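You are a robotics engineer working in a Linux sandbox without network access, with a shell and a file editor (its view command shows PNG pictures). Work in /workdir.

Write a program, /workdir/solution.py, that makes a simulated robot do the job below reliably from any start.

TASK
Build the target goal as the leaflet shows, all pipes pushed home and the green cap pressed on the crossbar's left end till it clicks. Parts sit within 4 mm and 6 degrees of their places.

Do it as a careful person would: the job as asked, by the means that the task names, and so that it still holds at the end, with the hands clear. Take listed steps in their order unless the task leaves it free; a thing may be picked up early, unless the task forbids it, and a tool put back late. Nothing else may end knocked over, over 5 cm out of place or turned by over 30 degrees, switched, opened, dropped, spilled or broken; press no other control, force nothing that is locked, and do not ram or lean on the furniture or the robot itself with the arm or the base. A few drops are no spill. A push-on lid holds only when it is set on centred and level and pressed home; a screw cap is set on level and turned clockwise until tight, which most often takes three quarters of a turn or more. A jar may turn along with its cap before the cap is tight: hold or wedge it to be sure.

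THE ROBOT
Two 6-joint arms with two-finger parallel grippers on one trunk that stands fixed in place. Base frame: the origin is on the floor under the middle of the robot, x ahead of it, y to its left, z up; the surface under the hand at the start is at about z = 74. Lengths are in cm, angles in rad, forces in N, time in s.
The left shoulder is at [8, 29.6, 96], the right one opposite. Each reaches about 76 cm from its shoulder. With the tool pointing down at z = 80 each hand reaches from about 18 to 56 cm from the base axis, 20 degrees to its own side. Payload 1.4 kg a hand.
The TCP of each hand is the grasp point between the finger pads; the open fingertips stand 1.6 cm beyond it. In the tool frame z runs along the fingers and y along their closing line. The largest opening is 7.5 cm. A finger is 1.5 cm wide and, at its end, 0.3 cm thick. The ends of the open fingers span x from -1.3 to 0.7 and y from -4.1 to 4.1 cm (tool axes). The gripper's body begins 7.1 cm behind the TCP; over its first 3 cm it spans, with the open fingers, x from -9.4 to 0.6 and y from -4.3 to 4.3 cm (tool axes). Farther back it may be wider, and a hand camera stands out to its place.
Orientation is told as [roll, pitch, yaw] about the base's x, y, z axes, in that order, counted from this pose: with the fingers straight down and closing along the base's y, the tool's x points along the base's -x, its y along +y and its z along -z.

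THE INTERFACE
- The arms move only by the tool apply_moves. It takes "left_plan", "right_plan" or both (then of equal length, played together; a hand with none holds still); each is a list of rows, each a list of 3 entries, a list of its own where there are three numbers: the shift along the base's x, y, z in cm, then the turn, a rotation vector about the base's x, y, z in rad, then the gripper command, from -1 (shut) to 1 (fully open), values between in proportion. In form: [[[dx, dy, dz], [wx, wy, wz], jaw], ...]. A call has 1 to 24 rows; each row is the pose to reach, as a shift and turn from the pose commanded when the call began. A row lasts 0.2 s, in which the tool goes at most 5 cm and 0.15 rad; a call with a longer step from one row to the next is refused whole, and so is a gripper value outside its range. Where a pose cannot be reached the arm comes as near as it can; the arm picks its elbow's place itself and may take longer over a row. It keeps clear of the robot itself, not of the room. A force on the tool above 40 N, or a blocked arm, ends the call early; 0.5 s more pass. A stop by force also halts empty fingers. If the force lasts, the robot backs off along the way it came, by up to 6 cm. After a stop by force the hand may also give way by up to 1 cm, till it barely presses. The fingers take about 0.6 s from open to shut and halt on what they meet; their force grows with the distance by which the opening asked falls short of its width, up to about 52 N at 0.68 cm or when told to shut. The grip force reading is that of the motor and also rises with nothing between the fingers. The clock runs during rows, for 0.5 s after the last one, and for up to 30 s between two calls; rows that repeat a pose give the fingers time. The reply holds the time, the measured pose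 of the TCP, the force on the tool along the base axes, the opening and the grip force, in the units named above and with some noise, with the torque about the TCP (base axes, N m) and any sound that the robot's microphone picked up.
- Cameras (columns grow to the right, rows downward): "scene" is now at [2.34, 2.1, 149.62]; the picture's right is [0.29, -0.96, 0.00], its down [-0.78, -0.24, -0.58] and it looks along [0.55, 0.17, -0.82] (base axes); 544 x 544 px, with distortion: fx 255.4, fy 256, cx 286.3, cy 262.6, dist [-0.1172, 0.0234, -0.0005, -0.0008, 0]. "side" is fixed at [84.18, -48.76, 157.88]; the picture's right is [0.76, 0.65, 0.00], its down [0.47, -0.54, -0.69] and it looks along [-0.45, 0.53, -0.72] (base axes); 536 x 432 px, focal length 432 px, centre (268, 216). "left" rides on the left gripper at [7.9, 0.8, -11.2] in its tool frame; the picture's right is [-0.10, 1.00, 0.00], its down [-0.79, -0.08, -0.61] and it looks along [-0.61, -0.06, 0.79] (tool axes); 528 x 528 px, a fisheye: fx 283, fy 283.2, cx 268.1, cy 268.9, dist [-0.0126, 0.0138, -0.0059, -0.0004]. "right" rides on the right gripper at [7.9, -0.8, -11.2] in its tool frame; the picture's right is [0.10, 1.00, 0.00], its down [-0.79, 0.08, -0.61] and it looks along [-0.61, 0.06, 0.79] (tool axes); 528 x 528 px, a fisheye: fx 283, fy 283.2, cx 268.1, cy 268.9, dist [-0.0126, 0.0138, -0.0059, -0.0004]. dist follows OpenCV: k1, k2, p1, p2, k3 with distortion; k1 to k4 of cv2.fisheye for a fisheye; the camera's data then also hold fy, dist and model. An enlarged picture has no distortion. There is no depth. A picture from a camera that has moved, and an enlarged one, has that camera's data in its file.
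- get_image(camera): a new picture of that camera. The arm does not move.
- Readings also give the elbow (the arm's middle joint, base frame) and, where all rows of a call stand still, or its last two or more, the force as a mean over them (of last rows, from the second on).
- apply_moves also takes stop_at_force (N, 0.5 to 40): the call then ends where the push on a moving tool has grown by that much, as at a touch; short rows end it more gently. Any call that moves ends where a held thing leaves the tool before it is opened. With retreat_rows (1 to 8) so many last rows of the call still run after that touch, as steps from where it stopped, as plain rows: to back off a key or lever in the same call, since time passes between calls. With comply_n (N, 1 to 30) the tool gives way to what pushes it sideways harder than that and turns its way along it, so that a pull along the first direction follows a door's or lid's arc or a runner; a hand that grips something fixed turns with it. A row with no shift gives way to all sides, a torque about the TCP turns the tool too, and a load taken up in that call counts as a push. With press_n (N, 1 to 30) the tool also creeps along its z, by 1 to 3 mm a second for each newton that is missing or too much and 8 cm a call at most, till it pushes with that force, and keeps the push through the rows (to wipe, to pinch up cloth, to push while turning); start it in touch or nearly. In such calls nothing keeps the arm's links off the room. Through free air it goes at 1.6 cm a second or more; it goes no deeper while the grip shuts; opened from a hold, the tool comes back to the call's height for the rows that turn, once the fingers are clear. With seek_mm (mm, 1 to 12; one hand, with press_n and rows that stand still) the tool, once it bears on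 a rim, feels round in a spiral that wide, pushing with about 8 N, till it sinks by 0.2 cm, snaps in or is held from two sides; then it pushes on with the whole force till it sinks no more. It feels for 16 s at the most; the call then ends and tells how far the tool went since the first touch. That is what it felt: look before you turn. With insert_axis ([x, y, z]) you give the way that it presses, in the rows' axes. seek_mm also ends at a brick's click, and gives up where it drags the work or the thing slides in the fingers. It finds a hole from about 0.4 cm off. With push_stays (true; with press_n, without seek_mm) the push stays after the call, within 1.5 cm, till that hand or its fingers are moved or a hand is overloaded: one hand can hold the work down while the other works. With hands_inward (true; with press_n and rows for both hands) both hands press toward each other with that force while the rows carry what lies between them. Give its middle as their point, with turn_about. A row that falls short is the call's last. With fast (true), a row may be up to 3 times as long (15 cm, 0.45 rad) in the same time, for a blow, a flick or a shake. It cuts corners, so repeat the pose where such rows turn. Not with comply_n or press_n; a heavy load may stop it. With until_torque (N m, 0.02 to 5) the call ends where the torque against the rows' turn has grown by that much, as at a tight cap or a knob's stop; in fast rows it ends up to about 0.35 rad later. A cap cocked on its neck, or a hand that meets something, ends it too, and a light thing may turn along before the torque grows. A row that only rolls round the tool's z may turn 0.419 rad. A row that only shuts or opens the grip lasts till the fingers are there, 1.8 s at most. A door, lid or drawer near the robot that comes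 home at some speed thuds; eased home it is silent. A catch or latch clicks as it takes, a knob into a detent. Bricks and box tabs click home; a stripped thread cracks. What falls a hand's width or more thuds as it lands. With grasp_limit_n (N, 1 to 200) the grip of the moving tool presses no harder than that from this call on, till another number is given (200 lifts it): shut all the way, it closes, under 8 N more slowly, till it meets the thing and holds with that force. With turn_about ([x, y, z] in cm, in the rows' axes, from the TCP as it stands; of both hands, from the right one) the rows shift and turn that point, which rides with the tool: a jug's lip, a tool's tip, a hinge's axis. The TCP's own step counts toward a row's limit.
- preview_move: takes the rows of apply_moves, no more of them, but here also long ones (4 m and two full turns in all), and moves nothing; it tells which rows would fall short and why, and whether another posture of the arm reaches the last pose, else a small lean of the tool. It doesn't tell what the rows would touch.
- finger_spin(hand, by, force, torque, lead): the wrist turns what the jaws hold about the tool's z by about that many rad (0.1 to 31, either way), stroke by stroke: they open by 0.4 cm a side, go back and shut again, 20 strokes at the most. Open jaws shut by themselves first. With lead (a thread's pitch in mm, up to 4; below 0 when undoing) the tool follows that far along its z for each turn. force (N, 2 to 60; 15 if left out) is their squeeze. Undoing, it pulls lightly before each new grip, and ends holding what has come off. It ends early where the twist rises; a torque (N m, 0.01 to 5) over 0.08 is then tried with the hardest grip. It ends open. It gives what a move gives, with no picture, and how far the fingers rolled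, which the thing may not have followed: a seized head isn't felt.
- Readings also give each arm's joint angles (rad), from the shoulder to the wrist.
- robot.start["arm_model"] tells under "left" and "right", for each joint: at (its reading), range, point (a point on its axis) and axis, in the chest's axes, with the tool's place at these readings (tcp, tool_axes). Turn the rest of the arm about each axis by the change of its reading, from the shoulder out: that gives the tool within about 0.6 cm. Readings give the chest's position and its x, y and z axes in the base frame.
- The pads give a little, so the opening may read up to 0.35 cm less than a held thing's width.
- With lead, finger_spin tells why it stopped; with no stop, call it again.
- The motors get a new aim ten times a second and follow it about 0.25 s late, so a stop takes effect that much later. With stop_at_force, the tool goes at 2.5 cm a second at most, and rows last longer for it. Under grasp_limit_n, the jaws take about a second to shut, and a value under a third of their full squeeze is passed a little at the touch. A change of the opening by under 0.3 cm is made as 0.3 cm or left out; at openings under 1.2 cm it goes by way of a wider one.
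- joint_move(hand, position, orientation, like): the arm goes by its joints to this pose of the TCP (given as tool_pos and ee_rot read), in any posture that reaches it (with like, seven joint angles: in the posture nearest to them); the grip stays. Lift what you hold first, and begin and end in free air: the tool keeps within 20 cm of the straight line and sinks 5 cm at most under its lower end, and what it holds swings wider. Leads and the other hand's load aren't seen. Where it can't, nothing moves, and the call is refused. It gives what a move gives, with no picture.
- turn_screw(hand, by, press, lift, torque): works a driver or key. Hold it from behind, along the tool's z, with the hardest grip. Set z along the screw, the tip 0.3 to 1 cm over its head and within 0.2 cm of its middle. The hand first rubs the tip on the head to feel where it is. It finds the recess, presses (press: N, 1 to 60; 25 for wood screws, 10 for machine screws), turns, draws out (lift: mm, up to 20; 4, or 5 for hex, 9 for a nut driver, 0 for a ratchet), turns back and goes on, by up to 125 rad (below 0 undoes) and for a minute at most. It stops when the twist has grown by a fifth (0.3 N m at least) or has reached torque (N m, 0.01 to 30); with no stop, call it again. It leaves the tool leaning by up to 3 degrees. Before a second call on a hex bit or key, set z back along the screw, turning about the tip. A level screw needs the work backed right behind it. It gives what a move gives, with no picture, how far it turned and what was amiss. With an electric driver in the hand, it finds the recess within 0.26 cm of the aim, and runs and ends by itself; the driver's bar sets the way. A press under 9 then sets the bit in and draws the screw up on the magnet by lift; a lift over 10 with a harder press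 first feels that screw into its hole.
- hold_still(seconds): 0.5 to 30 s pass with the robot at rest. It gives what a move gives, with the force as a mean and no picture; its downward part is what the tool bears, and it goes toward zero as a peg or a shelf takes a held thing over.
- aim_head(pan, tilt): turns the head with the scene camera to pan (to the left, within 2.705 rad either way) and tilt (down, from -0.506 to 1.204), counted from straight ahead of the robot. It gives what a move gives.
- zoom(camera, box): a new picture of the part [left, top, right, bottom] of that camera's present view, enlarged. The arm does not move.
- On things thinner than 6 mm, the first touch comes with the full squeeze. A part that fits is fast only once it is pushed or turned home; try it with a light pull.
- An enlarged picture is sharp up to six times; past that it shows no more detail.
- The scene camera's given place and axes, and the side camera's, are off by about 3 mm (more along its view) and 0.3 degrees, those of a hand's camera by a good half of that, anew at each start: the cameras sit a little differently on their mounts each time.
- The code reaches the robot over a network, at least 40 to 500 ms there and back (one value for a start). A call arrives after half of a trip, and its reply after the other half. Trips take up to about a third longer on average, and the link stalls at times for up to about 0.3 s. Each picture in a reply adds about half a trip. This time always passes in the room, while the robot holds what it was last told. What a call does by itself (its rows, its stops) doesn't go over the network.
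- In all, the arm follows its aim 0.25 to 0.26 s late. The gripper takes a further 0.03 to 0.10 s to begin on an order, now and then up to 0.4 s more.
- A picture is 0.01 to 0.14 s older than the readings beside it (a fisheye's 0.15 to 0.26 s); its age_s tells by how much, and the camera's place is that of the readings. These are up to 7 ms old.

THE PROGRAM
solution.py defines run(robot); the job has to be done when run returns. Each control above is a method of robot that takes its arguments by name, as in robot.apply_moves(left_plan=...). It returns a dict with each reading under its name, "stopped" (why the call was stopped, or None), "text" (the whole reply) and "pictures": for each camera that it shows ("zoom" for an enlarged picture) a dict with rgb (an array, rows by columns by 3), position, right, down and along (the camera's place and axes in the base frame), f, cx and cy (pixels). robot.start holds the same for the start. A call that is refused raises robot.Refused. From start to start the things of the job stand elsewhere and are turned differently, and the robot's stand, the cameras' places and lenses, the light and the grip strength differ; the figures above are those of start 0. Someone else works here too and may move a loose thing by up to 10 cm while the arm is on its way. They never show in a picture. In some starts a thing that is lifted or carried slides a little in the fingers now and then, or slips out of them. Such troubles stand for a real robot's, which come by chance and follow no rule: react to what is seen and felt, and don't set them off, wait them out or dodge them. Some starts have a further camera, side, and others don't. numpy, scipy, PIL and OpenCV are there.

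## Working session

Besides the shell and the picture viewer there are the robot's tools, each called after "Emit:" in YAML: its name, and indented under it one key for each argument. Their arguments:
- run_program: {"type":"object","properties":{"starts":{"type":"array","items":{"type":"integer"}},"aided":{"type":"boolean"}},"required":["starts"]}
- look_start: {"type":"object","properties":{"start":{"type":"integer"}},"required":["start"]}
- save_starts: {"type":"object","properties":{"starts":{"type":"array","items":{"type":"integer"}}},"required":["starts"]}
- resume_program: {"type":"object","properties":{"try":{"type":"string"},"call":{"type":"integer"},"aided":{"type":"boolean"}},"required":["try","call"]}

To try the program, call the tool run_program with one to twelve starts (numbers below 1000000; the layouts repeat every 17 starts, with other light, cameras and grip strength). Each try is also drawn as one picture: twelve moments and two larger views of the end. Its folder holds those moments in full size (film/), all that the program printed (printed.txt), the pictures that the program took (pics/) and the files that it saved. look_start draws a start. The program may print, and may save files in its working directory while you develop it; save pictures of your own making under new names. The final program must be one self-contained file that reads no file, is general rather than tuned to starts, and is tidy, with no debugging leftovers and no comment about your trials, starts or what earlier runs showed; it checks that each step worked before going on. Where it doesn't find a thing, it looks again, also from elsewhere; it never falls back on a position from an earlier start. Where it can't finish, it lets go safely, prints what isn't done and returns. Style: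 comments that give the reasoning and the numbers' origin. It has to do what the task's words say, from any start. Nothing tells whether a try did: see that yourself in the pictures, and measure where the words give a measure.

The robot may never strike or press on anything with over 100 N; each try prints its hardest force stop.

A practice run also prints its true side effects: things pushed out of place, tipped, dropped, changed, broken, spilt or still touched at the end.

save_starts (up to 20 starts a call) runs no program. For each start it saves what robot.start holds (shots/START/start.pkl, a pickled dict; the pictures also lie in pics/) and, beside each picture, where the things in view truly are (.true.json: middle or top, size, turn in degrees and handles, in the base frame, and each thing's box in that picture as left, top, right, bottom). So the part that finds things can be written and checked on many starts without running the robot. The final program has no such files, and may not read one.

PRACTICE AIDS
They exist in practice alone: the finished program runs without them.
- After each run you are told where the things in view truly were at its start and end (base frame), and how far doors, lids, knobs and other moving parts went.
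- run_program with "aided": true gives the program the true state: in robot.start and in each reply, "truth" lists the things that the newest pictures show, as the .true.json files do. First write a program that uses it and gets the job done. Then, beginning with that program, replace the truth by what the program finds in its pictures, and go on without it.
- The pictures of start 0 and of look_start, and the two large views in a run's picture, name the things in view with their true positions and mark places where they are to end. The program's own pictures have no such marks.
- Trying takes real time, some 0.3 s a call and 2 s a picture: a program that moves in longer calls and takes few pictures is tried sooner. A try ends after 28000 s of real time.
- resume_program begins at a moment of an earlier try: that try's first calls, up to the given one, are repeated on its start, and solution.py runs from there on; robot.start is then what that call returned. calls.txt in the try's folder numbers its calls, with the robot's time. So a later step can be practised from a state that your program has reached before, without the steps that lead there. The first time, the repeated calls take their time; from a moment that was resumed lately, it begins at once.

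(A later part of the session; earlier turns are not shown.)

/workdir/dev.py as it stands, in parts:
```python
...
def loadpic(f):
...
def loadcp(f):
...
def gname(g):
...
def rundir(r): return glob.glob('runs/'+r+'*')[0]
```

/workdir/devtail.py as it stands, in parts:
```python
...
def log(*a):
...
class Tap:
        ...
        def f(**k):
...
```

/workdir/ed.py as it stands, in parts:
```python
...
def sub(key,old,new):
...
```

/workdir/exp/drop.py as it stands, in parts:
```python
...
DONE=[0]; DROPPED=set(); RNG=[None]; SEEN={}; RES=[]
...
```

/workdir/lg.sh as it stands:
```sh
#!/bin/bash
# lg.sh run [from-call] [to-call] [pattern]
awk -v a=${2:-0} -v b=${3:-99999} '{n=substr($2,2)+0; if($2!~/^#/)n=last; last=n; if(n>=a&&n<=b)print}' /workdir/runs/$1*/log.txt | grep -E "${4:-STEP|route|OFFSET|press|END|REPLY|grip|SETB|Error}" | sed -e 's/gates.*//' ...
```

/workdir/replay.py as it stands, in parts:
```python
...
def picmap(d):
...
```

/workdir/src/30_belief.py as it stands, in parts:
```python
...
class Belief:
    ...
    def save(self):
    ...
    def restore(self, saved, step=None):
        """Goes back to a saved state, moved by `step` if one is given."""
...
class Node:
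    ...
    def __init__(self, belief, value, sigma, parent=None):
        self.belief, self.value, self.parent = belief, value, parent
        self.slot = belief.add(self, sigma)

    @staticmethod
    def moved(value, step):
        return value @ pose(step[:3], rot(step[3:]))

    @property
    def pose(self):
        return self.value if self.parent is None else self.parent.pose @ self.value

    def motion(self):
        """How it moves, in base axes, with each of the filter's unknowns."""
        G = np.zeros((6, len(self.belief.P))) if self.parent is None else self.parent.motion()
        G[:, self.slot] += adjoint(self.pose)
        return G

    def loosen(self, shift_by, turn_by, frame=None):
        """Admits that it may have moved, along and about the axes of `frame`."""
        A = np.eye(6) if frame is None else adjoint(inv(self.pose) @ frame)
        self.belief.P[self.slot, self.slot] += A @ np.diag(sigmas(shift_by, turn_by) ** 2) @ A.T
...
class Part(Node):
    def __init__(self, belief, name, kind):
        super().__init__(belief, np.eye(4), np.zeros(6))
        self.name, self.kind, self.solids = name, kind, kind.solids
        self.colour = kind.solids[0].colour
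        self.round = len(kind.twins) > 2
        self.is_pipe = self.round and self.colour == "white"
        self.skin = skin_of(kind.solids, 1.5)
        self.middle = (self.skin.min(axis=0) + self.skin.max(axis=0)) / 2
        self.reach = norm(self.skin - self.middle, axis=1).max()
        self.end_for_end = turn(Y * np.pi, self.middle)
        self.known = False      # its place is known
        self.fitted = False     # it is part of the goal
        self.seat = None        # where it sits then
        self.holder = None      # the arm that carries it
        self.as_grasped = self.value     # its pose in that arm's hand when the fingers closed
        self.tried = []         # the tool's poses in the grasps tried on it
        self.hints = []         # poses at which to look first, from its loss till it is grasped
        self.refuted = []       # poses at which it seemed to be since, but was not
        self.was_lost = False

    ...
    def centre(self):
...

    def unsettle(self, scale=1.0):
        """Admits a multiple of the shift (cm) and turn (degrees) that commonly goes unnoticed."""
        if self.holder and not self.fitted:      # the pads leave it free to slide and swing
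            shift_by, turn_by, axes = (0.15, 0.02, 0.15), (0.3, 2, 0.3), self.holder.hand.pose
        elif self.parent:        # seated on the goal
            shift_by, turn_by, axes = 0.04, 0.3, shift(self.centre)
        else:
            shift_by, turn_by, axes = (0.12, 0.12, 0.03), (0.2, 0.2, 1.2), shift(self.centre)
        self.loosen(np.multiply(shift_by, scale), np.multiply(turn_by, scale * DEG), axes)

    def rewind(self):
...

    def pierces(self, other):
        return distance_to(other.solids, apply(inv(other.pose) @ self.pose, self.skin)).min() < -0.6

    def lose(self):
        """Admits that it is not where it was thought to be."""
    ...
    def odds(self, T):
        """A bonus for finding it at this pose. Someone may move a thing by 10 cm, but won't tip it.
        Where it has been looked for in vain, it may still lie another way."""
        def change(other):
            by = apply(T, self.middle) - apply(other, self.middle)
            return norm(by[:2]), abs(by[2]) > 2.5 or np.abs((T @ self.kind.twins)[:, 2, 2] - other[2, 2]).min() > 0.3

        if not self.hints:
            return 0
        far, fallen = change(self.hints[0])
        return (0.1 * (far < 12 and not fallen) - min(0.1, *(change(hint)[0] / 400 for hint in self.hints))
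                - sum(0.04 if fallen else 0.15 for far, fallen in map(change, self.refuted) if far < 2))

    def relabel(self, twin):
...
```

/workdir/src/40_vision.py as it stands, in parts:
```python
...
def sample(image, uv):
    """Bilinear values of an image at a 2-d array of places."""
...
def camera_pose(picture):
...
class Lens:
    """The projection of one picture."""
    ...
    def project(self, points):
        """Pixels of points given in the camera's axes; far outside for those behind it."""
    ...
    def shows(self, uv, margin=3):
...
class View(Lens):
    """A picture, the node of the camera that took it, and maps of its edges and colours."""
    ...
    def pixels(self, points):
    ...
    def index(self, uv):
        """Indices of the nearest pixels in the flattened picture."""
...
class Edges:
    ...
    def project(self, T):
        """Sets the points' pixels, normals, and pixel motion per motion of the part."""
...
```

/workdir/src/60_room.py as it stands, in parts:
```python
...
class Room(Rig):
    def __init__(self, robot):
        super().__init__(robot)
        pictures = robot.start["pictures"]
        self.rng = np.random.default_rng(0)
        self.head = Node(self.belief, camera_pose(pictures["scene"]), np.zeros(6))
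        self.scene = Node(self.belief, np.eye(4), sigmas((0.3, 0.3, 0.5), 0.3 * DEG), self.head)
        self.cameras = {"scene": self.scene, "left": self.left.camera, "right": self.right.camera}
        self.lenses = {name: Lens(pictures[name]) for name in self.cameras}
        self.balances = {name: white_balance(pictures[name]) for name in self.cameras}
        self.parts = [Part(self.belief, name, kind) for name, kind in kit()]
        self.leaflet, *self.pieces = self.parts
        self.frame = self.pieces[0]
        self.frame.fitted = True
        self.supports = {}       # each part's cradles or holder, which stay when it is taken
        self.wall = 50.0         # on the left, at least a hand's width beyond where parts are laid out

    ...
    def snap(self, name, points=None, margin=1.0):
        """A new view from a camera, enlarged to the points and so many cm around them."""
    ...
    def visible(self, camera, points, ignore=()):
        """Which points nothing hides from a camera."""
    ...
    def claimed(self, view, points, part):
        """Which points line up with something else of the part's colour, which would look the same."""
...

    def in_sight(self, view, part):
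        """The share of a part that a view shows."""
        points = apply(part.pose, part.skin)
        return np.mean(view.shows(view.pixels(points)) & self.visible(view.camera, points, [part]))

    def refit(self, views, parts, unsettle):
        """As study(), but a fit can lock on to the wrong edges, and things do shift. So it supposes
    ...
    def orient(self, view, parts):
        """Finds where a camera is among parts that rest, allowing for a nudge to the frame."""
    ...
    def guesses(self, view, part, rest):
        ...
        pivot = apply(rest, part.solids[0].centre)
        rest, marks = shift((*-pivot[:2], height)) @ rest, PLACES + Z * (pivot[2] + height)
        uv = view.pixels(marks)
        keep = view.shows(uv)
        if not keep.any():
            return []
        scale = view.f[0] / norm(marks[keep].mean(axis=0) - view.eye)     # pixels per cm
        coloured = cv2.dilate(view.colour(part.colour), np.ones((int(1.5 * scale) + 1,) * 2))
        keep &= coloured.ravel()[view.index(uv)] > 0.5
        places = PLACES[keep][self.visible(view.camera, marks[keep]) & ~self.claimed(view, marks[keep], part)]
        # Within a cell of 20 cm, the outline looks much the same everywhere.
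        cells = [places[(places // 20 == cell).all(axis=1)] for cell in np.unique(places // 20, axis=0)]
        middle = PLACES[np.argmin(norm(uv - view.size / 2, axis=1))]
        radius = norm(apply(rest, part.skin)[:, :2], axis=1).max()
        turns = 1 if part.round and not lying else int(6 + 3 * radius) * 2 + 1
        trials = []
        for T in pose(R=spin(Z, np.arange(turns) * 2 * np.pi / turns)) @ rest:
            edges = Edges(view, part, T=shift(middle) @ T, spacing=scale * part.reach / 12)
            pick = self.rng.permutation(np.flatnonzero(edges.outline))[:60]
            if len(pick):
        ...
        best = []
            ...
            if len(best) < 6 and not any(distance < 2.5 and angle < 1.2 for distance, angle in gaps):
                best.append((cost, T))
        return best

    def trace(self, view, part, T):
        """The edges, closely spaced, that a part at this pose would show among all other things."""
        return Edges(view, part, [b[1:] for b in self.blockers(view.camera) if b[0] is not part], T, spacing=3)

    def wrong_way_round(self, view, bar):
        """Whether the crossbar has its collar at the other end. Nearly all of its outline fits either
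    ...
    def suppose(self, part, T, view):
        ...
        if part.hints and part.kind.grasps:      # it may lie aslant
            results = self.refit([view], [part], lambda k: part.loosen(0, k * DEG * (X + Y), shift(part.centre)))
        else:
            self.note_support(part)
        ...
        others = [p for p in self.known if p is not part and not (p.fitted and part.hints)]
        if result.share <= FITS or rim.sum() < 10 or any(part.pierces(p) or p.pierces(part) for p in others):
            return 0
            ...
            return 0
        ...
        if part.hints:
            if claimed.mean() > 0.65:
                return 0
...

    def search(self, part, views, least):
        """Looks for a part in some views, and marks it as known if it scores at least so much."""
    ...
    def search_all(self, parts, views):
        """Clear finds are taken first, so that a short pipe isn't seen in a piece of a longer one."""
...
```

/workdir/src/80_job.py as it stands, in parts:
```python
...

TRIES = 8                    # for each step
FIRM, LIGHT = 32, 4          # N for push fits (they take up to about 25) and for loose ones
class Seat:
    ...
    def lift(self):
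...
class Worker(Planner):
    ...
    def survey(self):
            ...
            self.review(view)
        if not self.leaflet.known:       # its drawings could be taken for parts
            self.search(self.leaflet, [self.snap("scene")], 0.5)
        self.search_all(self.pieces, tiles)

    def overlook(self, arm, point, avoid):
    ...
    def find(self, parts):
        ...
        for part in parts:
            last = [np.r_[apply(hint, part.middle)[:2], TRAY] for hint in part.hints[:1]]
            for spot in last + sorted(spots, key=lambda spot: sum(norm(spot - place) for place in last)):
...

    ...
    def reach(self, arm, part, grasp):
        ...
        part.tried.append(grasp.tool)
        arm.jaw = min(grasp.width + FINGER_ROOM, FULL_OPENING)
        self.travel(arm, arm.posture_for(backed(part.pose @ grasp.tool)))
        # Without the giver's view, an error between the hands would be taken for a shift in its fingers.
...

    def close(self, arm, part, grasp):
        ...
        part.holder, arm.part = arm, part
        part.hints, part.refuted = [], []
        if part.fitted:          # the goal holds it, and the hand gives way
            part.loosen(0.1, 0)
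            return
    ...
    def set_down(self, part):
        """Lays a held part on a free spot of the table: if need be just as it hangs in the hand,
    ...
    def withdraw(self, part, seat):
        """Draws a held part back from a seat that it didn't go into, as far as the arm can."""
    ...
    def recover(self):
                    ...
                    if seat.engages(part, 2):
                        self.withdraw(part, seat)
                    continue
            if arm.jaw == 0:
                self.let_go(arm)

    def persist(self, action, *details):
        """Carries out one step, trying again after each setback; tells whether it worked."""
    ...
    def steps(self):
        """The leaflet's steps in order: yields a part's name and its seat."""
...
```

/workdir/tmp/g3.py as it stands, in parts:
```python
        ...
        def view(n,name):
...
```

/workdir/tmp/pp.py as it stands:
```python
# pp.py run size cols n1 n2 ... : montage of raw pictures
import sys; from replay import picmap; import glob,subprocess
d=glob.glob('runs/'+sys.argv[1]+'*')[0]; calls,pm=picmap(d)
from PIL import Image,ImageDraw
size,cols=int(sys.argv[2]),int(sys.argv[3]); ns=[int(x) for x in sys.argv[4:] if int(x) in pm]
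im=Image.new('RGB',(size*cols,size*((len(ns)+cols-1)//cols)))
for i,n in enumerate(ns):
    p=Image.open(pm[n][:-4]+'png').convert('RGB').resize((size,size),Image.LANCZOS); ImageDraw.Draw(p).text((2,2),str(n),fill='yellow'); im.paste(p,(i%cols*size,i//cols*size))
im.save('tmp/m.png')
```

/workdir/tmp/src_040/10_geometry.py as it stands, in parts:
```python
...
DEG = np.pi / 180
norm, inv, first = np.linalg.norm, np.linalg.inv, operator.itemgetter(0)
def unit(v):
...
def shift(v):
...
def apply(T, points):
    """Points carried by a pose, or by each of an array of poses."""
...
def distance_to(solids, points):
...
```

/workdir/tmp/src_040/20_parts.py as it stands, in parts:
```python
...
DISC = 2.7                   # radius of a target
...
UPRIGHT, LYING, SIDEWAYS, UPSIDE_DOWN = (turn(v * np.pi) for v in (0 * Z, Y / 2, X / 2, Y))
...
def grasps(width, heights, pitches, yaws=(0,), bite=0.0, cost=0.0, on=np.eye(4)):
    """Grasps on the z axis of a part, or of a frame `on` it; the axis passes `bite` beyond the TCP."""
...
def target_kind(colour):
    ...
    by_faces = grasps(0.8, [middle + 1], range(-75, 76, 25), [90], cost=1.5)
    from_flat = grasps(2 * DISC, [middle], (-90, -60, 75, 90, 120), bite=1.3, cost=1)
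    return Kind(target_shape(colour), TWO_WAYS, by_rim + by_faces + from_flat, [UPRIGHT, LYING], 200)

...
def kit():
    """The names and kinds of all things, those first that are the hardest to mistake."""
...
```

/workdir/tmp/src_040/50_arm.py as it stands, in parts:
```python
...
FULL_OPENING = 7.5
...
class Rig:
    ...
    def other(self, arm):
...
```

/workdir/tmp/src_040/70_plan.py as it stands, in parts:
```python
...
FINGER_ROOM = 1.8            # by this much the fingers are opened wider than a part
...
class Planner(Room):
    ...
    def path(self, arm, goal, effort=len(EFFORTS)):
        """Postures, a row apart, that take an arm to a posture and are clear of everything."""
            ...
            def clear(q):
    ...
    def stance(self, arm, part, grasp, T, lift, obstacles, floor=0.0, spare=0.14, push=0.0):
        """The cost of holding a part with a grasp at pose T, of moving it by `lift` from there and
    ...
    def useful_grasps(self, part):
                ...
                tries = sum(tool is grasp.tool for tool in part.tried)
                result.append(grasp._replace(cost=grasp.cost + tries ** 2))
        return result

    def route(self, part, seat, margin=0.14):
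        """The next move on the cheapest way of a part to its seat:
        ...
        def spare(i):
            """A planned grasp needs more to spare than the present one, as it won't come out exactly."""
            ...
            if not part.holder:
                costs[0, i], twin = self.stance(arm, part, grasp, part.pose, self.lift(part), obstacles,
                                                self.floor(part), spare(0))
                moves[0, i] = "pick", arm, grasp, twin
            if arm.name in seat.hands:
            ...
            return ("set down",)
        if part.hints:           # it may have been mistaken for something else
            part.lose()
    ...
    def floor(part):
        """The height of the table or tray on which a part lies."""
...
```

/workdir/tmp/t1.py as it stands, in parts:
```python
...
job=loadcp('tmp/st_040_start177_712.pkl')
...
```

```bash
cd /workdir && cat > tmp/ls.py <<'EOF'
import sys; from replay import picmap; import glob
d=glob.glob('runs/'+sys.argv[1]+'*')[0]; calls,pm=picmap(d)
print(' '.join('%d:%s%s'%(c[0],c[2].get('camera','')[:1],'Z' if c[1]=='zoom' else '') for c in calls if c[0] in pm and int(sys.argv[2])<=c[0]<=int(sys.argv[3])))
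EOF
python3 - 041_start88 25 125 < tmp/ls.py; python3 - 041_start88 340 376 < tmp/ls.py; python3 - 041_start95 100 135 < tmp/ls.py;python3 - 041_start88 1080 1130 < tmp/ls.py; W=200 ./lg.sh 041_start88 30 107 'DROP|TRUTH|SETBACK|search|route|LOST|RESULT|REPLY'; python3 - 041_start88 400 3 369 370 374 1105 1110 1118 < tmp/pp.py
```

```text
26:s 27:sZ 30:rZ 33:rZ 35:rZ 37:rZ 40:r 47:s 50:sZ 51:sZ 52:sZ 53:s 54:sZ 55:sZ 56:sZ 57:sZ 60:lZ 62:l 64:l 67:l 70:l 73:r 74:lZ 75:rZ 77:lZ 78:rZ 80:lZ 81:rZ 83:lZ 84:rZ 87:lZ 88:rZ 101:l 102:r 105:lZ 106:r 107:s 112:rZ 113:s 114:sZ 115:sZ 118:sZ 119:sZ 120:sZ 123:l 124:lZ
341:rZ 342:lZ 345:rZ 346:lZ 347:s 352:rZ 354:rZ 356:rZ 359:r 366:s 367:sZ 369:sZ 370:sZ 371:sZ 374:rZ 375:s
101:l 102:rZ 105:lZ 106:rZ 107:s 112:lZ 114:l 116:l 119:l 126:s 127:sZ 129:sZ 130:sZ 131:sZ 134:rZ 135:s
1080:rZ 1081:lZ 1082:s 1088:rZ 1090:rZ 1092:rZ 1095:r 1102:s 1103:sZ 1105:sZ 1106:sZ 1107:sZ 1110:rZ 1113:rZ 1115:rZ 1118:r 1123:lZ 1124:rZ 1126:lZ 1128:s
#40 route short pipe [54.01 11.78 80.95] fit 0.4s
#41 DROP short pipe [54.23 7.93 83.66] 8 22
#42 REPLY ['heard: thud'] None
#43 SETBACK dropped on purpose
#44 LOST short pipe [54.22 7.94 83.66]
#52 search short pipe False [54.22 7.94 83.66] z [-0.93 -0.37 -0.1 ] [0.51 0.5 0.51 0.44 0. 0. 0. 0.33 0.43 0. 0. 0. 0. 0. 0. ] 8s
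#52 search short pipe True [54.38 2.68 75.25] z [ 0.97 -0.24 -0.01] [0.51 0.51 0.51 0. 0. 0.44 0. 0. 0. 0. 0. 0. 0. 0. 0. 0.52] 8s
#52 TRUTH short pipe True [54.38 2.68 75.25] | [54.8, 17.8, 76.9] y-90 t90 [55.4, 3.0, 75.1] y-104 t90
#52 LOST short pipe [54.38 2.68 75.25]
#52 SETBACK no way to bring the short pipe to its place
#57 search short pipe False [54.38 2.68 75.25] z [ 0.97 -0.24 -0.01] [0.51 0. 0.65 0.44 0.44 0. 0. 0. 0.44 0. 0. 0. 0. 0. 0. ] 8s
#57 search short pipe True [ 51.03 -51.85 77.41] z [1. 0.01 0. ] [0.51 0. 0. 0.44 0.18 0. 0.44 0. 0.44 0. 0. 0. 0. 0. 0. 0.51] 8s
#57 TRUTH short pipe True [ 51.03 -51.85 77.41] | [54.8, 17.8, 76.9] y-90 t90 [55.4, 3.0, 75.1] y-104 t90
#57 route short pipe [54.19 17.4 76.59] pick left at[-0.1 0. 6.7] z[-0.9 0. -0.5] x[-0.5 0. 0.9] w2.1 1.4s
#67 route short pipe [53.96 17.52 80.83] fit 0.4s
#106 RESULT short pipe:ok/2
#107 route short pipe [ 50.7 -51.51 77.97] pick right at[-0.1 0. 9. ] z[-0.7 0. -0.7] x[-0.7 0. 0.7] w2.1 0.6s
```

View /workdir/tmp/m.png

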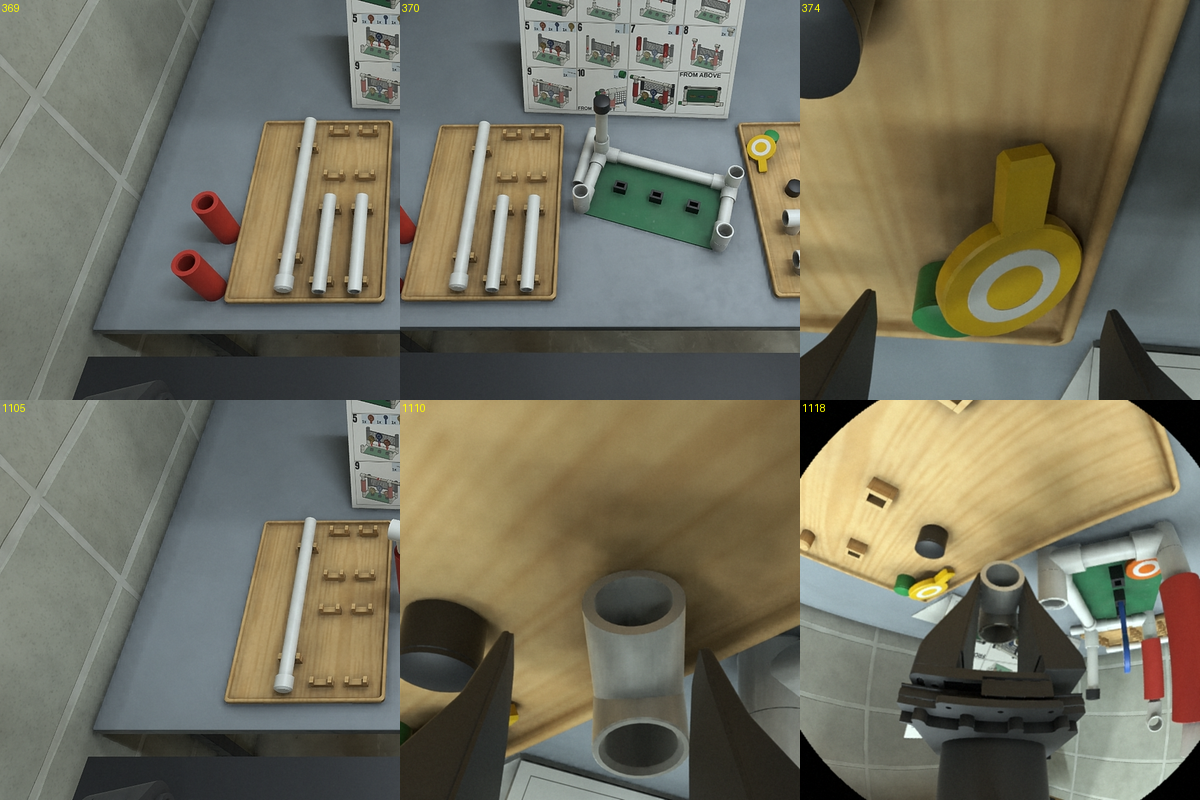

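```bash
cd /workdir && W=170 ./lg.sh 041_start88 503 545 'move|view|SETB|route'; python3 - 041_start88 300 4 502 506 509 511 515 520 530 543 < tmp/pp.py; (python3 - 041_start88 53,372,375,504,1108 < replay.py > /dev/null 2>&1 & python3 - 041_start95 132,461 < replay.py >/dev/null 2>&1; wait); ls tmp/st_041*
```

```text
#503 view s663 n1 leafle:100/49 pad:95/85 pad:89/32 crossb:93/70 longpi:91/64 longpi:89/34
#503 view s641 n2 leafle:100/50 frame:79/68 pad:72/29 shortp:72/50 gone:52/15 crossb:93/70 longpi:91/49 longpi:90/40 tee:55/26 greenc:42/13 blackc:92/63 blackc:96/50
#503 view s661 n2 leafle:100/50 frame:81/67 net:92/71 blueta:67/36 tee:75/43 greenc:42/13 blackc:97/85
#503 route orange target [ 42.66 -31.56 74.59] pick right at[1.3 0. 5.2] z[-1. 0. -0.] x[-0. 0. 1.] w5.4 0.3s
#505 move right 21 [ 41.13 -31.75 80.35] err [-0.1 -0.11 -0.03] dq [ 147 1240 503 -406 26 -82] e [-3 -2 5 -2 1 3] F [0. 0. 0.]
#506 view r641 n1 frame:92/50 tee:92/50 blackc:95/51
#506 view r641 n1 orange:95/72
#507 move right 5 [ 41.1 -31.6 76.92] err [-0.08 -0.04 0.78] dq [ 4 94 34 -123 2 10] e [ 0 -17 -7 27 2 -4] F [-0. -1. 8.]
#508 view r557 n2 tee:86/50 blackc:85/50
#508 view r557 n1 orange:92/84
#509 move right 1 [ 41.07 -31.54 76.95] err [-0.15 0. 0.82] dq [ 2 20 3 -27 0 5] e [ 0 -20 -3 27 0 -5] F [-1. -2. 7.]
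#510 view r558 n2 tee:89/50 blackc:82/50
#510 view r558 n1 orange:93/84
#511 move right 1 [ 41.06 -31.59 76.96] err [-0.16 -0.06 0.83] dq [ 2 20 3 -27 0 5] e [ -2 -20 -3 27 0 -3] F [-0. -2. 7.]
#512 view r564 n2 tee:85/50 blackc:84/50
#512 view r564 n1 orange:94/84
#513 move right 1 [ 41.05 -31.6 76.96] err [-0.16 -0.06 0.84] dq [ 2 20 3 -28 0 5] e [ -2 -20 -3 28 0 -3] F [-1. -1. 7.]
#514 view r564 n2 tee:86/50 blackc:86/50
#514 view r564 n1 orange:92/79
#515 move right 1 [ 41.04 -31.61 76.97] err [-0.17 -0.07 0.84] dq [ 2 20 3 -28 0 3] e [ -2 -20 -3 28 0 -3] F [-1. -1. 6.]
#515 SETBACK something keeps the fingers from the orange target
#516 view s276 n2 leafle:95/85 frame:62/56 orange:37/10 pad:89/54 pad:85/41 gone:63/15 crossb:79/10 longpi:70/10 longpi:72/10 tee:61/23 tee:45/20 blackc:72/22
#517 view s1566 n2 frame:86/75 tee:88/61 tee:72/45 greenc:91/50
#517 view s1566 n1 orange:93/73
#517 route orange target [ 42.62 -31.52 74.67] pick right at[1. 0. 5.8] z[-0.9 0. -0.5] x[-0.5 0. 0.9] w5.4 0.4s
#519 move right 23 [ 38.08 -31.76 78.92] err [-0.3 -0.09 -0.64] dq [ -31 -498 716 -744 -55 -19] e [ -2 17 12 -22 2 -4] F [-0. 0. -2.]
#520 view r740 n2 leafle:90/25 tee:93/50 tee:84/50 greenc:50/5 blackc:100/50
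#520 view r740 n1 orange:93/50
#521 move right 1 [ 38.44 -31.79 80.13] err [ 0.01 -0.12 0.08] dq [ -2 -33 -21 42 -3 9] e [-3 -5 4 -5 1 -2] F [-0. 0. -0.]
#522 move right 5 [ 40.91 -31.57 76.92] err [0.23 0.02 0.76] dq [ 11 207 -60 -141 3 9] e [ -1 -25 -5 19 -3 5] F [-3. -1. 6.]
#523 view r585 n3 leafle:84/50 frame:5/5 tee:76/25 tee:74/36 greenc:14/5
#523 view r585 n2 orange:89/50
#524 move right 2 [ 41.69 -31.58 76.83] err [0.9 0.05 0.72] dq [ 9 48 -33 -7 8 9] e [ -2 -13 -8 -13 -8 5] F [-1. -0. 6.]
#525 view r543 n3 leafle:88/50 frame:47/10 tee:15/5 tee:32/5 greenc:14/5
#525 view r543 n3 orange:43/5
#526 move right 1 [ 42.86 -31.29 76.85] err [0.57 0.11 0.71] dq [ 15 50 -62 56 29 20] e [ -5 -17 -3 -5 -20 -6] F [-3. -1. 5.]
#527 view r560 n3 leafle:85/50 frame:44/24 tee:10/5 tee:28/5 greenc:9/5
#527 view r560 n3 orange:48/5
#528 move right 1 [ 43.64 -31.04 76.69] err [0.58 0.12 0.71] dq [ 14 40 -40 26 31 25] e [ 0 -16 -5 -2 -8 1] F [-2. -0. 7.]
#529 view r559 n3 leafle:84/50 frame:75/50 tee:13/5 greenc:12/5 blackc:5/5
#529 view r559 n3 orange:47/5
#530 move right 1 [ 44.2 -30.82 76.66] err [0.26 0.09 0.66] dq [ 9 36 -33 21 21 19] e [ 0 -19 -2 7 -6 1] F [-2. -0. 6.]
#530 SETBACK something keeps the fingers from the orange target
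#531 view s276 n3 leafle:96/85 frame:57/49 orange:12/10 pad:90/54 pad:85/41 gone:61/15 crossb:79/10 longpi:71/10 longpi:69/10 tee:5/7 tee:5/8 blackc:77/22
#531 route orange target [ 45.86 -30.91 74.56] pick right at[1. 0. 5.8] z[-0.9 0. -0.5] x[-0.5 0. 0.9] w5.4 0.5s
#532 move right 5 [ 42.06 -31.09 79.67] err [ 0.16 -0.28 0.08] dq [ 0 -152 76 90 6 -1] e [ 0 2 -5 1 15 -5] F [-0. -1. -0.]
#533 view r714 n3 frame:43/15 tee:17/5 greenc:8/5 blackc:5/5
#533 view r714 n3 orange:49/5
#534 move right 1 [ 42.42 -30.56 79.48] err [-0.53 -0.01 -0.53] dq [ 10 13 -34 16 -5 27] e [ 2 8 10 0 4 -2] F [-0. 0. -1.]
#535 move right 5 [ 45.64 -30.33 76.86] err [0.37 0.28 0.74] dq [ -4 169 -76 -111 -5 0] e [ 0 -18 -6 10 -18 1] F [-2. 0. 4.]
#536 view r567 n3 leafle:94/50 frame:9/5 tee:5/5 greenc:5/5 blackc:4/4
#536 view r567 n3 orange:37/5
#537 move right 2 [ 45.65 -30.33 76.93] err [0.5 0.3 0.82] dq [ 0 18 13 -15 18 -1] e [ 0 -18 -10 12 -18 1] F [-2. 0. 8.]
#538 view r566 n3 leafle:94/50 frame:12/5 tee:5/5 greenc:5/5 blackc:5/5
#538 view r566 n3 orange:35/5
#539 move right 2 [ 45.95 -30.32 76.96] err [0.8 0.31 0.84] dq [ 0 18 11 -12 18 -2] e [ 0 -16 -6 -11 -18 2] F [-3. 0. 6.]
#540 view r556 n3 leafle:93/50 frame:18/5 tee:5/5 greenc:5/5 blackc:8/5
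#540 view r556 n3 orange:32/5
#541 move right 2 [ 45.95 -30.33 76.96] err [0.81 0.31 0.84] dq [ 0 16 7 10 18 -2] e [ 0 -16 -7 -10 -18 2] F [-3. -0. 5.]
#542 view r556 n3 leafle:94/50 frame:20/5 tee:5/5 greenc:5/5 blackc:10/5
#542 view r556 n3 orange:32/5
#543 move right 2 [ 45.96 -30.33 76.97] err [0.81 0.31 0.84] dq [ 0 16 7 10 18 -1] e [ 0 -16 -7 -10 -18 1] F [-2. 0. 7.]
#543 SETBACK something keeps the fingers from the orange target
#544 view s276 n3 leafle:96/85 frame:62/54 orange:20/12 pad:90/54 pad:85/41 gone:66/15 crossb:81/10 longpi:71/10 longpi:69/10 tee:13/7 tee:5/14 blackc:75/22
#545 view s1516 n3 frame:86/50 orange:57/14 tee:5/5
#545 view s1516 n3 tee:20/5ls: cannot access 'tmp/st_041*': No such file or directory
```

View /workdir/tmp/m.png

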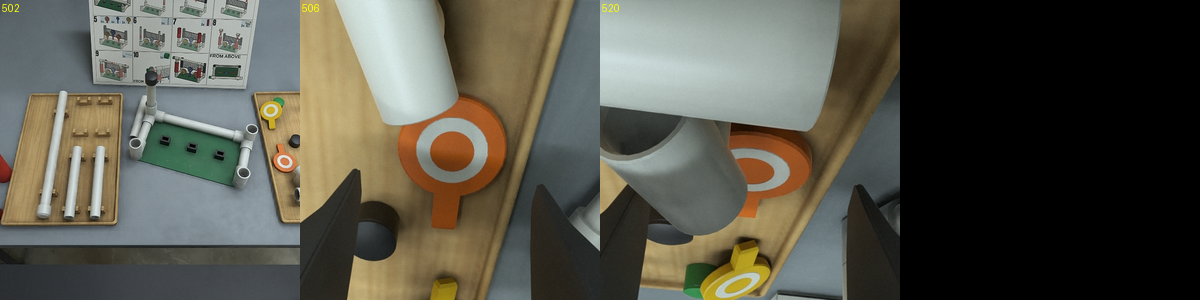

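```bash
cd /workdir && cat > tmp/hk.py <<'EOF'
def experiment(robot,job,tag):
    RNG[0]=np.random.default_rng(0); DONE[0]=tag; DROPPED.clear()
    name,seat=next(itertools.islice((x for x in job.steps() if not(x[0]=='net' and len(x[1].hosts)<2)),tag,None))
    job.persist(job.add,name,seat)
EOF
(HOOK=tmp/hk.py python3 - 041_start88 50,369,374,501,1105,1110 < replay.py 2>&1 | tail -3 & (HOOK=tmp/hk.py python3 - 041_start95 129,458 < replay.py;  HOOK=tmp/hk.py python3 - 041_start86 305,486,623,858 < replay.py; HOOK=tmp/hk.py python3 - 041_start91 664 < replay.py) 2>&1 | tail -3; wait); ls tmp/st_041*; python3 - 041_start88 0 25 < tmp/ls.py; cat tmp/t1.py
```

```text
tmp/st_041_start86_305.pkl
tmp/st_041_start86_486.pkl
tmp/st_041_start86_623.pkl
tmp/st_041_start86_858.pkl
tmp/st_041_start88_1105.pkl
tmp/st_041_start88_1110.pkl
tmp/st_041_start88_369.pkl
tmp/st_041_start88_374.pkl
tmp/st_041_start88_50.pkl
tmp/st_041_start88_501.pkl
tmp/st_041_start91_664.pkl
tmp/st_041_start95_129.pkl
tmp/st_041_start95_458.pkl
2:s 5:sZ 6:sZ 7:sZ 8:s 9:l 12:l 15:l 18:r 21:r 24:r
from dev import *
d=rundir('040_start177'); calls,pm=picmap(d)
job=loadcp('tmp/st_040_start177_712.pkl')
tee=[p for p in job.parts if p.name=='tee' and not p.known][0]
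pic=loadpic(pm[711]); job.head.value=camera_pose(pic); v=View(pic,job.scene,job.balances['scene'])
saved=job.belief.save()
for k,rest in enumerate(tee.kind.rests):
    for cost,T in job.guesses(v,tee,rest):
        s=job.suppose(tee,T,v); print(k,round(cost,2),apply(T,tee.middle),T[:3,2],'->',round(s,2),tee.centre,tee.pose[:3,2]); job.belief.restore(saved); tee.known=False
ims=[]
for rest,i in ((LYING,0),(UPRIGHT,1)):
  T=job.guesses(v,tee,rest)[i][1]
  for rep in range(3):
    s=job.suppose(tee,T,v); e=job.trace(v,tee,tee.pose); rim=e.outline
    c=e.contrast(e.uv[None,rim],3,rim)[0]
    print(s,agreement(e),c.mean(),worst_side(c,e.normal[rim]),job.in_sight(v,tee),job.claimed(v,apply(tee.pose,e.points[rim]),tee).mean(),tee.centre)
    u,w=(v.pixels(tee.centre[None])[0]*6).astype(int); ims.append(overlay(v,[e],6)[w-200:w+200,u-200:u+200]); job.belief.restore(saved); tee.known=False
Image.fromarray(np.vstack([np.hstack(ims[:3]),np.hstack(ims[3:])])).save('tmp/m.png')
```

```bash
cd /workdir && cp -r src tmp/src_041 && cat ed.py && python3 - <<'EOF'
from ed import *
sub('30','''        self.tried = []         # the tool's poses in the grasps tried on it
''','''        self.tried = []         # the tool's poses in the grasps tried on it
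        self.taken_from = []    # the places where it was grasped
''')
sub('30','''        else:
            shift_by, turn_by, axes = (0.12, 0.12, 0.03), (0.2, 0.2, 1.2), shift(self.centre)
''','''        elif self.fallen:        # it may lie aslant on anything
            shift_by, turn_by, axes = 0.15, 2, shift(self.centre)
        else:
            shift_by, turn_by, axes = (0.12, 0.12, 0.03), (0.2, 0.2, 1.2), shift(self.centre)
''')
sub('30','''    def unsettle(self, scale=1.0):''','''    @property
    def fallen(self):
        """Whether it has been lost after it was in a hand, and not been grasped since."""
        return bool(self.hints and self.taken_from)

    def unsettle(self, scale=1.0):''')
sub('30','''    def pierces(self, other):
        return distance_to(other.solids, apply(inv(other.pose) @ self.pose, self.skin)).min() < -0.6
''','''    def pierces(self, others, T):
        """Whether, at this pose, it would overlap another part by more than a poor fit explains."""
        return any(distance_to(a.solids, apply(inv(A) @ B, b.skin)).min() < -0.6 for other in others
                   for (a, A), (b, B) in itertools.permutations([(self, T), (other, other.pose)]))
''')
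sub('30','''        far, fallen = change(self.hints[0])
        return (0.1 * (far < 12 and not fallen) - min(0.1, *(change(hint)[0] / 400 for hint in self.hints))
                - sum(0.04 if fallen else 0.15 for far, fallen in map(change, self.refuted) if far < 2))
''','''        far, tipped = change(self.hints[0])
        doubt = sum(0.04 if tipped else 0.15 for far, tipped in map(change, self.refuted) if far < 2)
        return (0.1 * (far < 12 and not tipped) - min(0.1, *(change(hint)[0] / 400 for hint in self.hints))
                - doubt / (1 + self.fallen))
''')
sub('60','''        self.wall = 50.0 ''','''        self.at_first = None     # the head's first clear view
        self.changes = None      # the pixels that differed from it in the latest one
        self.wall = 50.0 ''')
sub('60','''    def in_sight(self, view, part):''','''    def note_changes(self, view):
        """Marks where a view is a fifth lighter, darker or otherwise coloured than the first."""
        self.at_first = self.at_first or view
        change = norm(np.log((view.smooth + 20) / (self.at_first.smooth + 20)), axis=2)
        self.changes = cv2.dilate(change, np.ones((5, 5))) > 0.3

    def possible(self, points, part):
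        """A fallen part isn't at points that look as they did at first, unless its like lay there."""
        if not part.fallen:
            return np.ones(len(points), bool)
        uv = self.at_first.pixels(points)
        places = [other.taken_from[0] for other in self.parts if other.kind is part.kind and other.taken_from]
        return (self.changes.ravel()[self.at_first.index(uv)] | ~self.at_first.shows(uv)
                | ~self.visible(self.scene, points, [part, *self.arms])
                | (norm(points[:, None] - places, axis=2).min(axis=1) < part.reach))

    def in_sight(self, view, part):''')
sub('60','''        keep &= coloured.ravel()[view.index(uv)] > 0.5
''','''        keep &= (coloured.ravel()[view.index(uv)] > 0.5) & self.possible(marks, part)
''')
sub('60','''                best.append((cost, T))
        return best
''','''                best.append((cost, T))
        return [(cost, self.on_top(view, part, T) if part.fallen else T) for cost, T in best]

    def on_top(self, view, part, T):
        """A part that seems to run through others lies on them, nearer along the line of sight."""
        nearer = (shift(by * unit(view.eye - apply(T, part.middle))) @ T for by in (0, 1.2, 2.4, 3.6))
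        return next((raised for raised in nearer if not part.pierces(self.known, raised)), T)
''')
sub('60','''any(part.pierces(p) or p.pierces(part) for p in others):''','''part.pierces(others, part.pose):''')
sub('60','''            results = self.refit([view], [part], lambda k: part.loosen(0, k * DEG * (X + Y), shift(part.centre)))
''','''            slant = (1 + part.fallen) * DEG * (X + Y)
            results = self.refit([view], [part], lambda scale: part.loosen(0, scale * slant, shift(part.centre)))
''')
sub('60','''            if claimed.mean() > 0.65:''','''            if claimed.mean() > 0.65 or self.possible(apply(part.pose, part.skin), part).mean() < 0.7:''')
sub('80','''        if not self.leaflet.known:       # its drawings could be taken for parts
            self.search(self.leaflet, [self.snap("scene")], 0.5)
        self.search_all(self.pieces, tiles)
''','''        whole = self.snap("scene")
        self.note_changes(whole)
        if not self.leaflet.known:       # its drawings could be taken for parts
            self.search(self.leaflet, [whole], 0.5)
        # Once the head has misjudged a fallen part, it takes turns with the hands.
        self.search_all([p for p in self.pieces if self.setbacks % 2 or not (p.fallen and p.refuted)], tiles)
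''')
sub('80','''for hint in part.hints[:1]]''','''for hint in part.refuted[:1] + part.hints[:1]]''')
sub('80','''        part.hints, part.refuted = [], []
''','''        part.hints, part.refuted = [], []
        part.taken_from.append(part.centre)
''')
sub('80','''        arm.jaw = min(grasp.width + FINGER_ROOM, FULL_OPENING)
''','''        # A fallen part may lie close to a tray's rim or another part, so later tries open the fingers less.
        arm.jaw = min(grasp.width + FINGER_ROOM * (0.4 if part.fallen and self.setbacks > 1 else 1), FULL_OPENING)
''')
sub('80','''TRIES = 8     ''','''TRIES = 10    ''')
sub('80','''                        self.withdraw(part, seat)
                    continue
''','''                        self.withdraw(part, seat)
                    if part.was_lost and not part.round and self.setbacks % 3 == 0:
                        self.set_down(part)      # it may have been picked up another way round than was thought
                        part.lose()
                    continue
''')
sub('70','''                result.append(grasp._replace(cost=grasp.cost + tries ** 2))
''','''                whim = self.rng.uniform(0, self.setbacks) if part.fallen and self.setbacks > 1 else 0
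                result.append(grasp._replace(cost=grasp.cost + tries ** 2 + whim))
''')
sub('70','''    def route(self, part, seat, margin=0.14):''','''    def route(self, part, seat, margin=0.14, wedge=0.0):''')
sub('70','''                costs[0, i], twin = self.stance(arm, part, grasp, part.pose, self.lift(part), obstacles,
                                                self.floor(part), spare(0))
''','''                costs[0, i], twin = self.stance(arm, part, grasp._replace(width=grasp.width - wedge), part.pose,
                                                self.lift(part), obstacles, self.floor(part), spare(0))
''')
sub('70','''        if part.hints:           # it may have''','''        if part.fallen and self.setbacks > 1 and not wedge:      # the tapered fingers can shoulder it 0.3 cm aside
            return self.route(part, seat, margin, FINGER_ROOM + 0.6)
        if part.hints:           # it may have''')
sub('20','''    from_flat = grasps(2 * DISC, [middle], (-90, -60, 75, 90, 120), bite=1.3, cost=1)
''','''    from_flat = grasps(2 * DISC, [0], (-20, 0, 25, 45), (-50, -25, 0, 25, 50, 130, 155, 180, 205, 230),
                       bite=1.3, cost=3, on=shift(middle * Z) @ LYING)
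''')
EOF
cat > tmp/t3.py <<'EOF'
from dev import *
for a in sys.argv[1:]:
    r,n=a.split('_'); n=int(n); r='041_start'+r
    d=rundir(r); calls,pm=picmap(d); calls={c[0]:c for c in calls}
    job=loadcp('tmp/st_%s_%d.pkl'%(r,n)); j0=loadcp(d+'/'+sorted(os.path.basename(f) for f in glob.glob(d+'/cp_*'))[0])
    for p,(nm,k) in zip(job.parts,kit()): p.kind=k; p.taken_from=[]
    def V(n):
        pic=loadpic(pm[n]); job.head.value=camera_pose(pic); return View(pic,job.scene,job.balances['scene'])
    tiles=[V(n+i) for i in range(3)]
    for v in tiles: job.orient(v,job.known)
    first_=V(8); job.note_changes(first_)
    later=[k for k in range(n+3,n+6) if k in pm and calls[k][1]=='get_image' and calls[k][2]['camera']=='scene']
    if later: job.note_changes(V(later[0]))
    else:
        # paint the tiles into the whole picture
        w=loadpic(pm[8]); yy,xx=np.mgrid[:544,:544]; K=np.array([[first_.f[0],0,first_.c[0]],[0,first_.f[1],first_.c[1]],[0,0,1]])
        xy=cv2.undistortPoints(np.c_[xx.ravel(),yy.ravel()].astype(float)[:,None],K,np.array(first_.dist))[:,0]
        P=apply(camera_pose(w),np.c_[xy,np.ones(len(xy))]*50); rgb=w['rgb'].copy()
        for i in range(3):
            pic=loadpic(pm[n+i]); L=Lens(pic); uv=L.project(apply(inv(camera_pose(pic)),P)); m=L.shows(uv).reshape(544,544)
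            rgb[m]=sample(cv2.GaussianBlur(pic['rgb'],(0,0),1.2),uv.reshape(544,544,2))[m]
        job.note_changes(View(dict(w,rgb=rgb),job.scene,job.balances['scene']))
    im=np.clip(first_.rgb,0,255).astype(np.uint8); im[job.changes]=im[job.changes]//2+np.uint8([120,0,120]); Image.fromarray(im[130:400,80:490]).save('tmp/c_%s.png'%a)
    for p,p0 in zip(job.parts,j0.parts):
        if not p.known and p.hints and p.name!='gone':
            p.taken_from=[p0.centre]; t=time.time(); sc=[]; _s=Room.suppose
            def sup(s,part,*x): r=_s(s,part,*x); sc.append('%.2f(%d,%d)'%(r,*part.centre[:2])) if r else 0; return r
            Room.suppose=sup; job.search(p,tiles,0.35); Room.suppose=_s
            print(a,p.name,p.known,p.centre.round(1),p.pose[:3,2].round(2),p.pose[:3,1].round(2),*sc,'%.0fs'%(time.time()-t))
            seat=job.seat
            for job.setbacks in (1,2):
                if p.known:
                    t=time.time(); keep=job.belief.save()
                    try: x=job.route(p,seat); print('   ',x[0],x[1].name,gname(x[2]),'%.1fs'%(time.time()-t))
                    except Setback as e: print('   ',e,'%.1fs'%(time.time()-t)); p.known=True; job.belief.restore(keep)
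EOF
python3 - 88_50 88_369 88_501 88_1105 95_129 < tmp/t3.py > tmp/o1.txt 2>&1 & python3 - 95_458 86_305 86_486 86_623 86_858 91_664 < tmp/t3.py > tmp/o2.txt 2>&1; wait; cat tmp/o1.txt tmp/o2.txt; python3 -c "
from PIL import Image; import numpy as np
a=[np.array(Image.open('tmp/c_%s.png'%x)) for x in '88_50 88_1105 95_129 86_305 86_623 91_664'.split()]
Image.fromarray(np.vstack([np.hstack(a[:3]),np.hstack(a[3:])])).save('tmp/m.png')"
```

```text
import glob
def sub(key,old,new):
    f=glob.glob(f'/workdir/src/{key}*.py')[0] if key[0].isdigit() else key
    s=open(f).read(); assert s.count(old)==1,(f,s.count(old),old[:60]); open(f,'w').write(s.replace(old,new))
def span(key,a,b,new):
    f=glob.glob(f'/workdir/src/{key}*.py')[0] if key[0].isdigit() else key
    s=open(f).read(); assert s.count(a)==1,(f,s.count(a),a); i=s.index(a); j=s.index(b,i+1) if b else len(s); open(f,'w').write(s[:i]+new+s[j:])
Traceback (most recent call last):
  File "<stdin>", line 11, in <module>
  File "/workdir/src/60_room.py", line 90, in note_changes
    self.at_first = self.at_first or view
                    ^^^^^^^^^^^^^
AttributeError: 'Worker' object has no attribute 'at_first'
Traceback (most recent call last):
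  File "<stdin>", line 11, in <module>
  File "/workdir/src/60_room.py", line 90, in note_changes
    self.at_first = self.at_first or view
                    ^^^^^^^^^^^^^
AttributeError: 'Worker' object has no attribute 'at_first'Traceback (most recent call last):
  File "<string>", line 3, in <module>
    a=[np.array(Image.open('tmp/c_%s.png'%x)) for x in '88_50 88_1105 95_129 86_305 86_623 91_664'.split()]
                ~~~~~~~~~~^^^^^^^^^^^^^^^^^^
    fp = builtins.open(filename, "rb")
FileNotFoundError: [Errno 2] No such file or directory: 'tmp/c_88_50.png'
```

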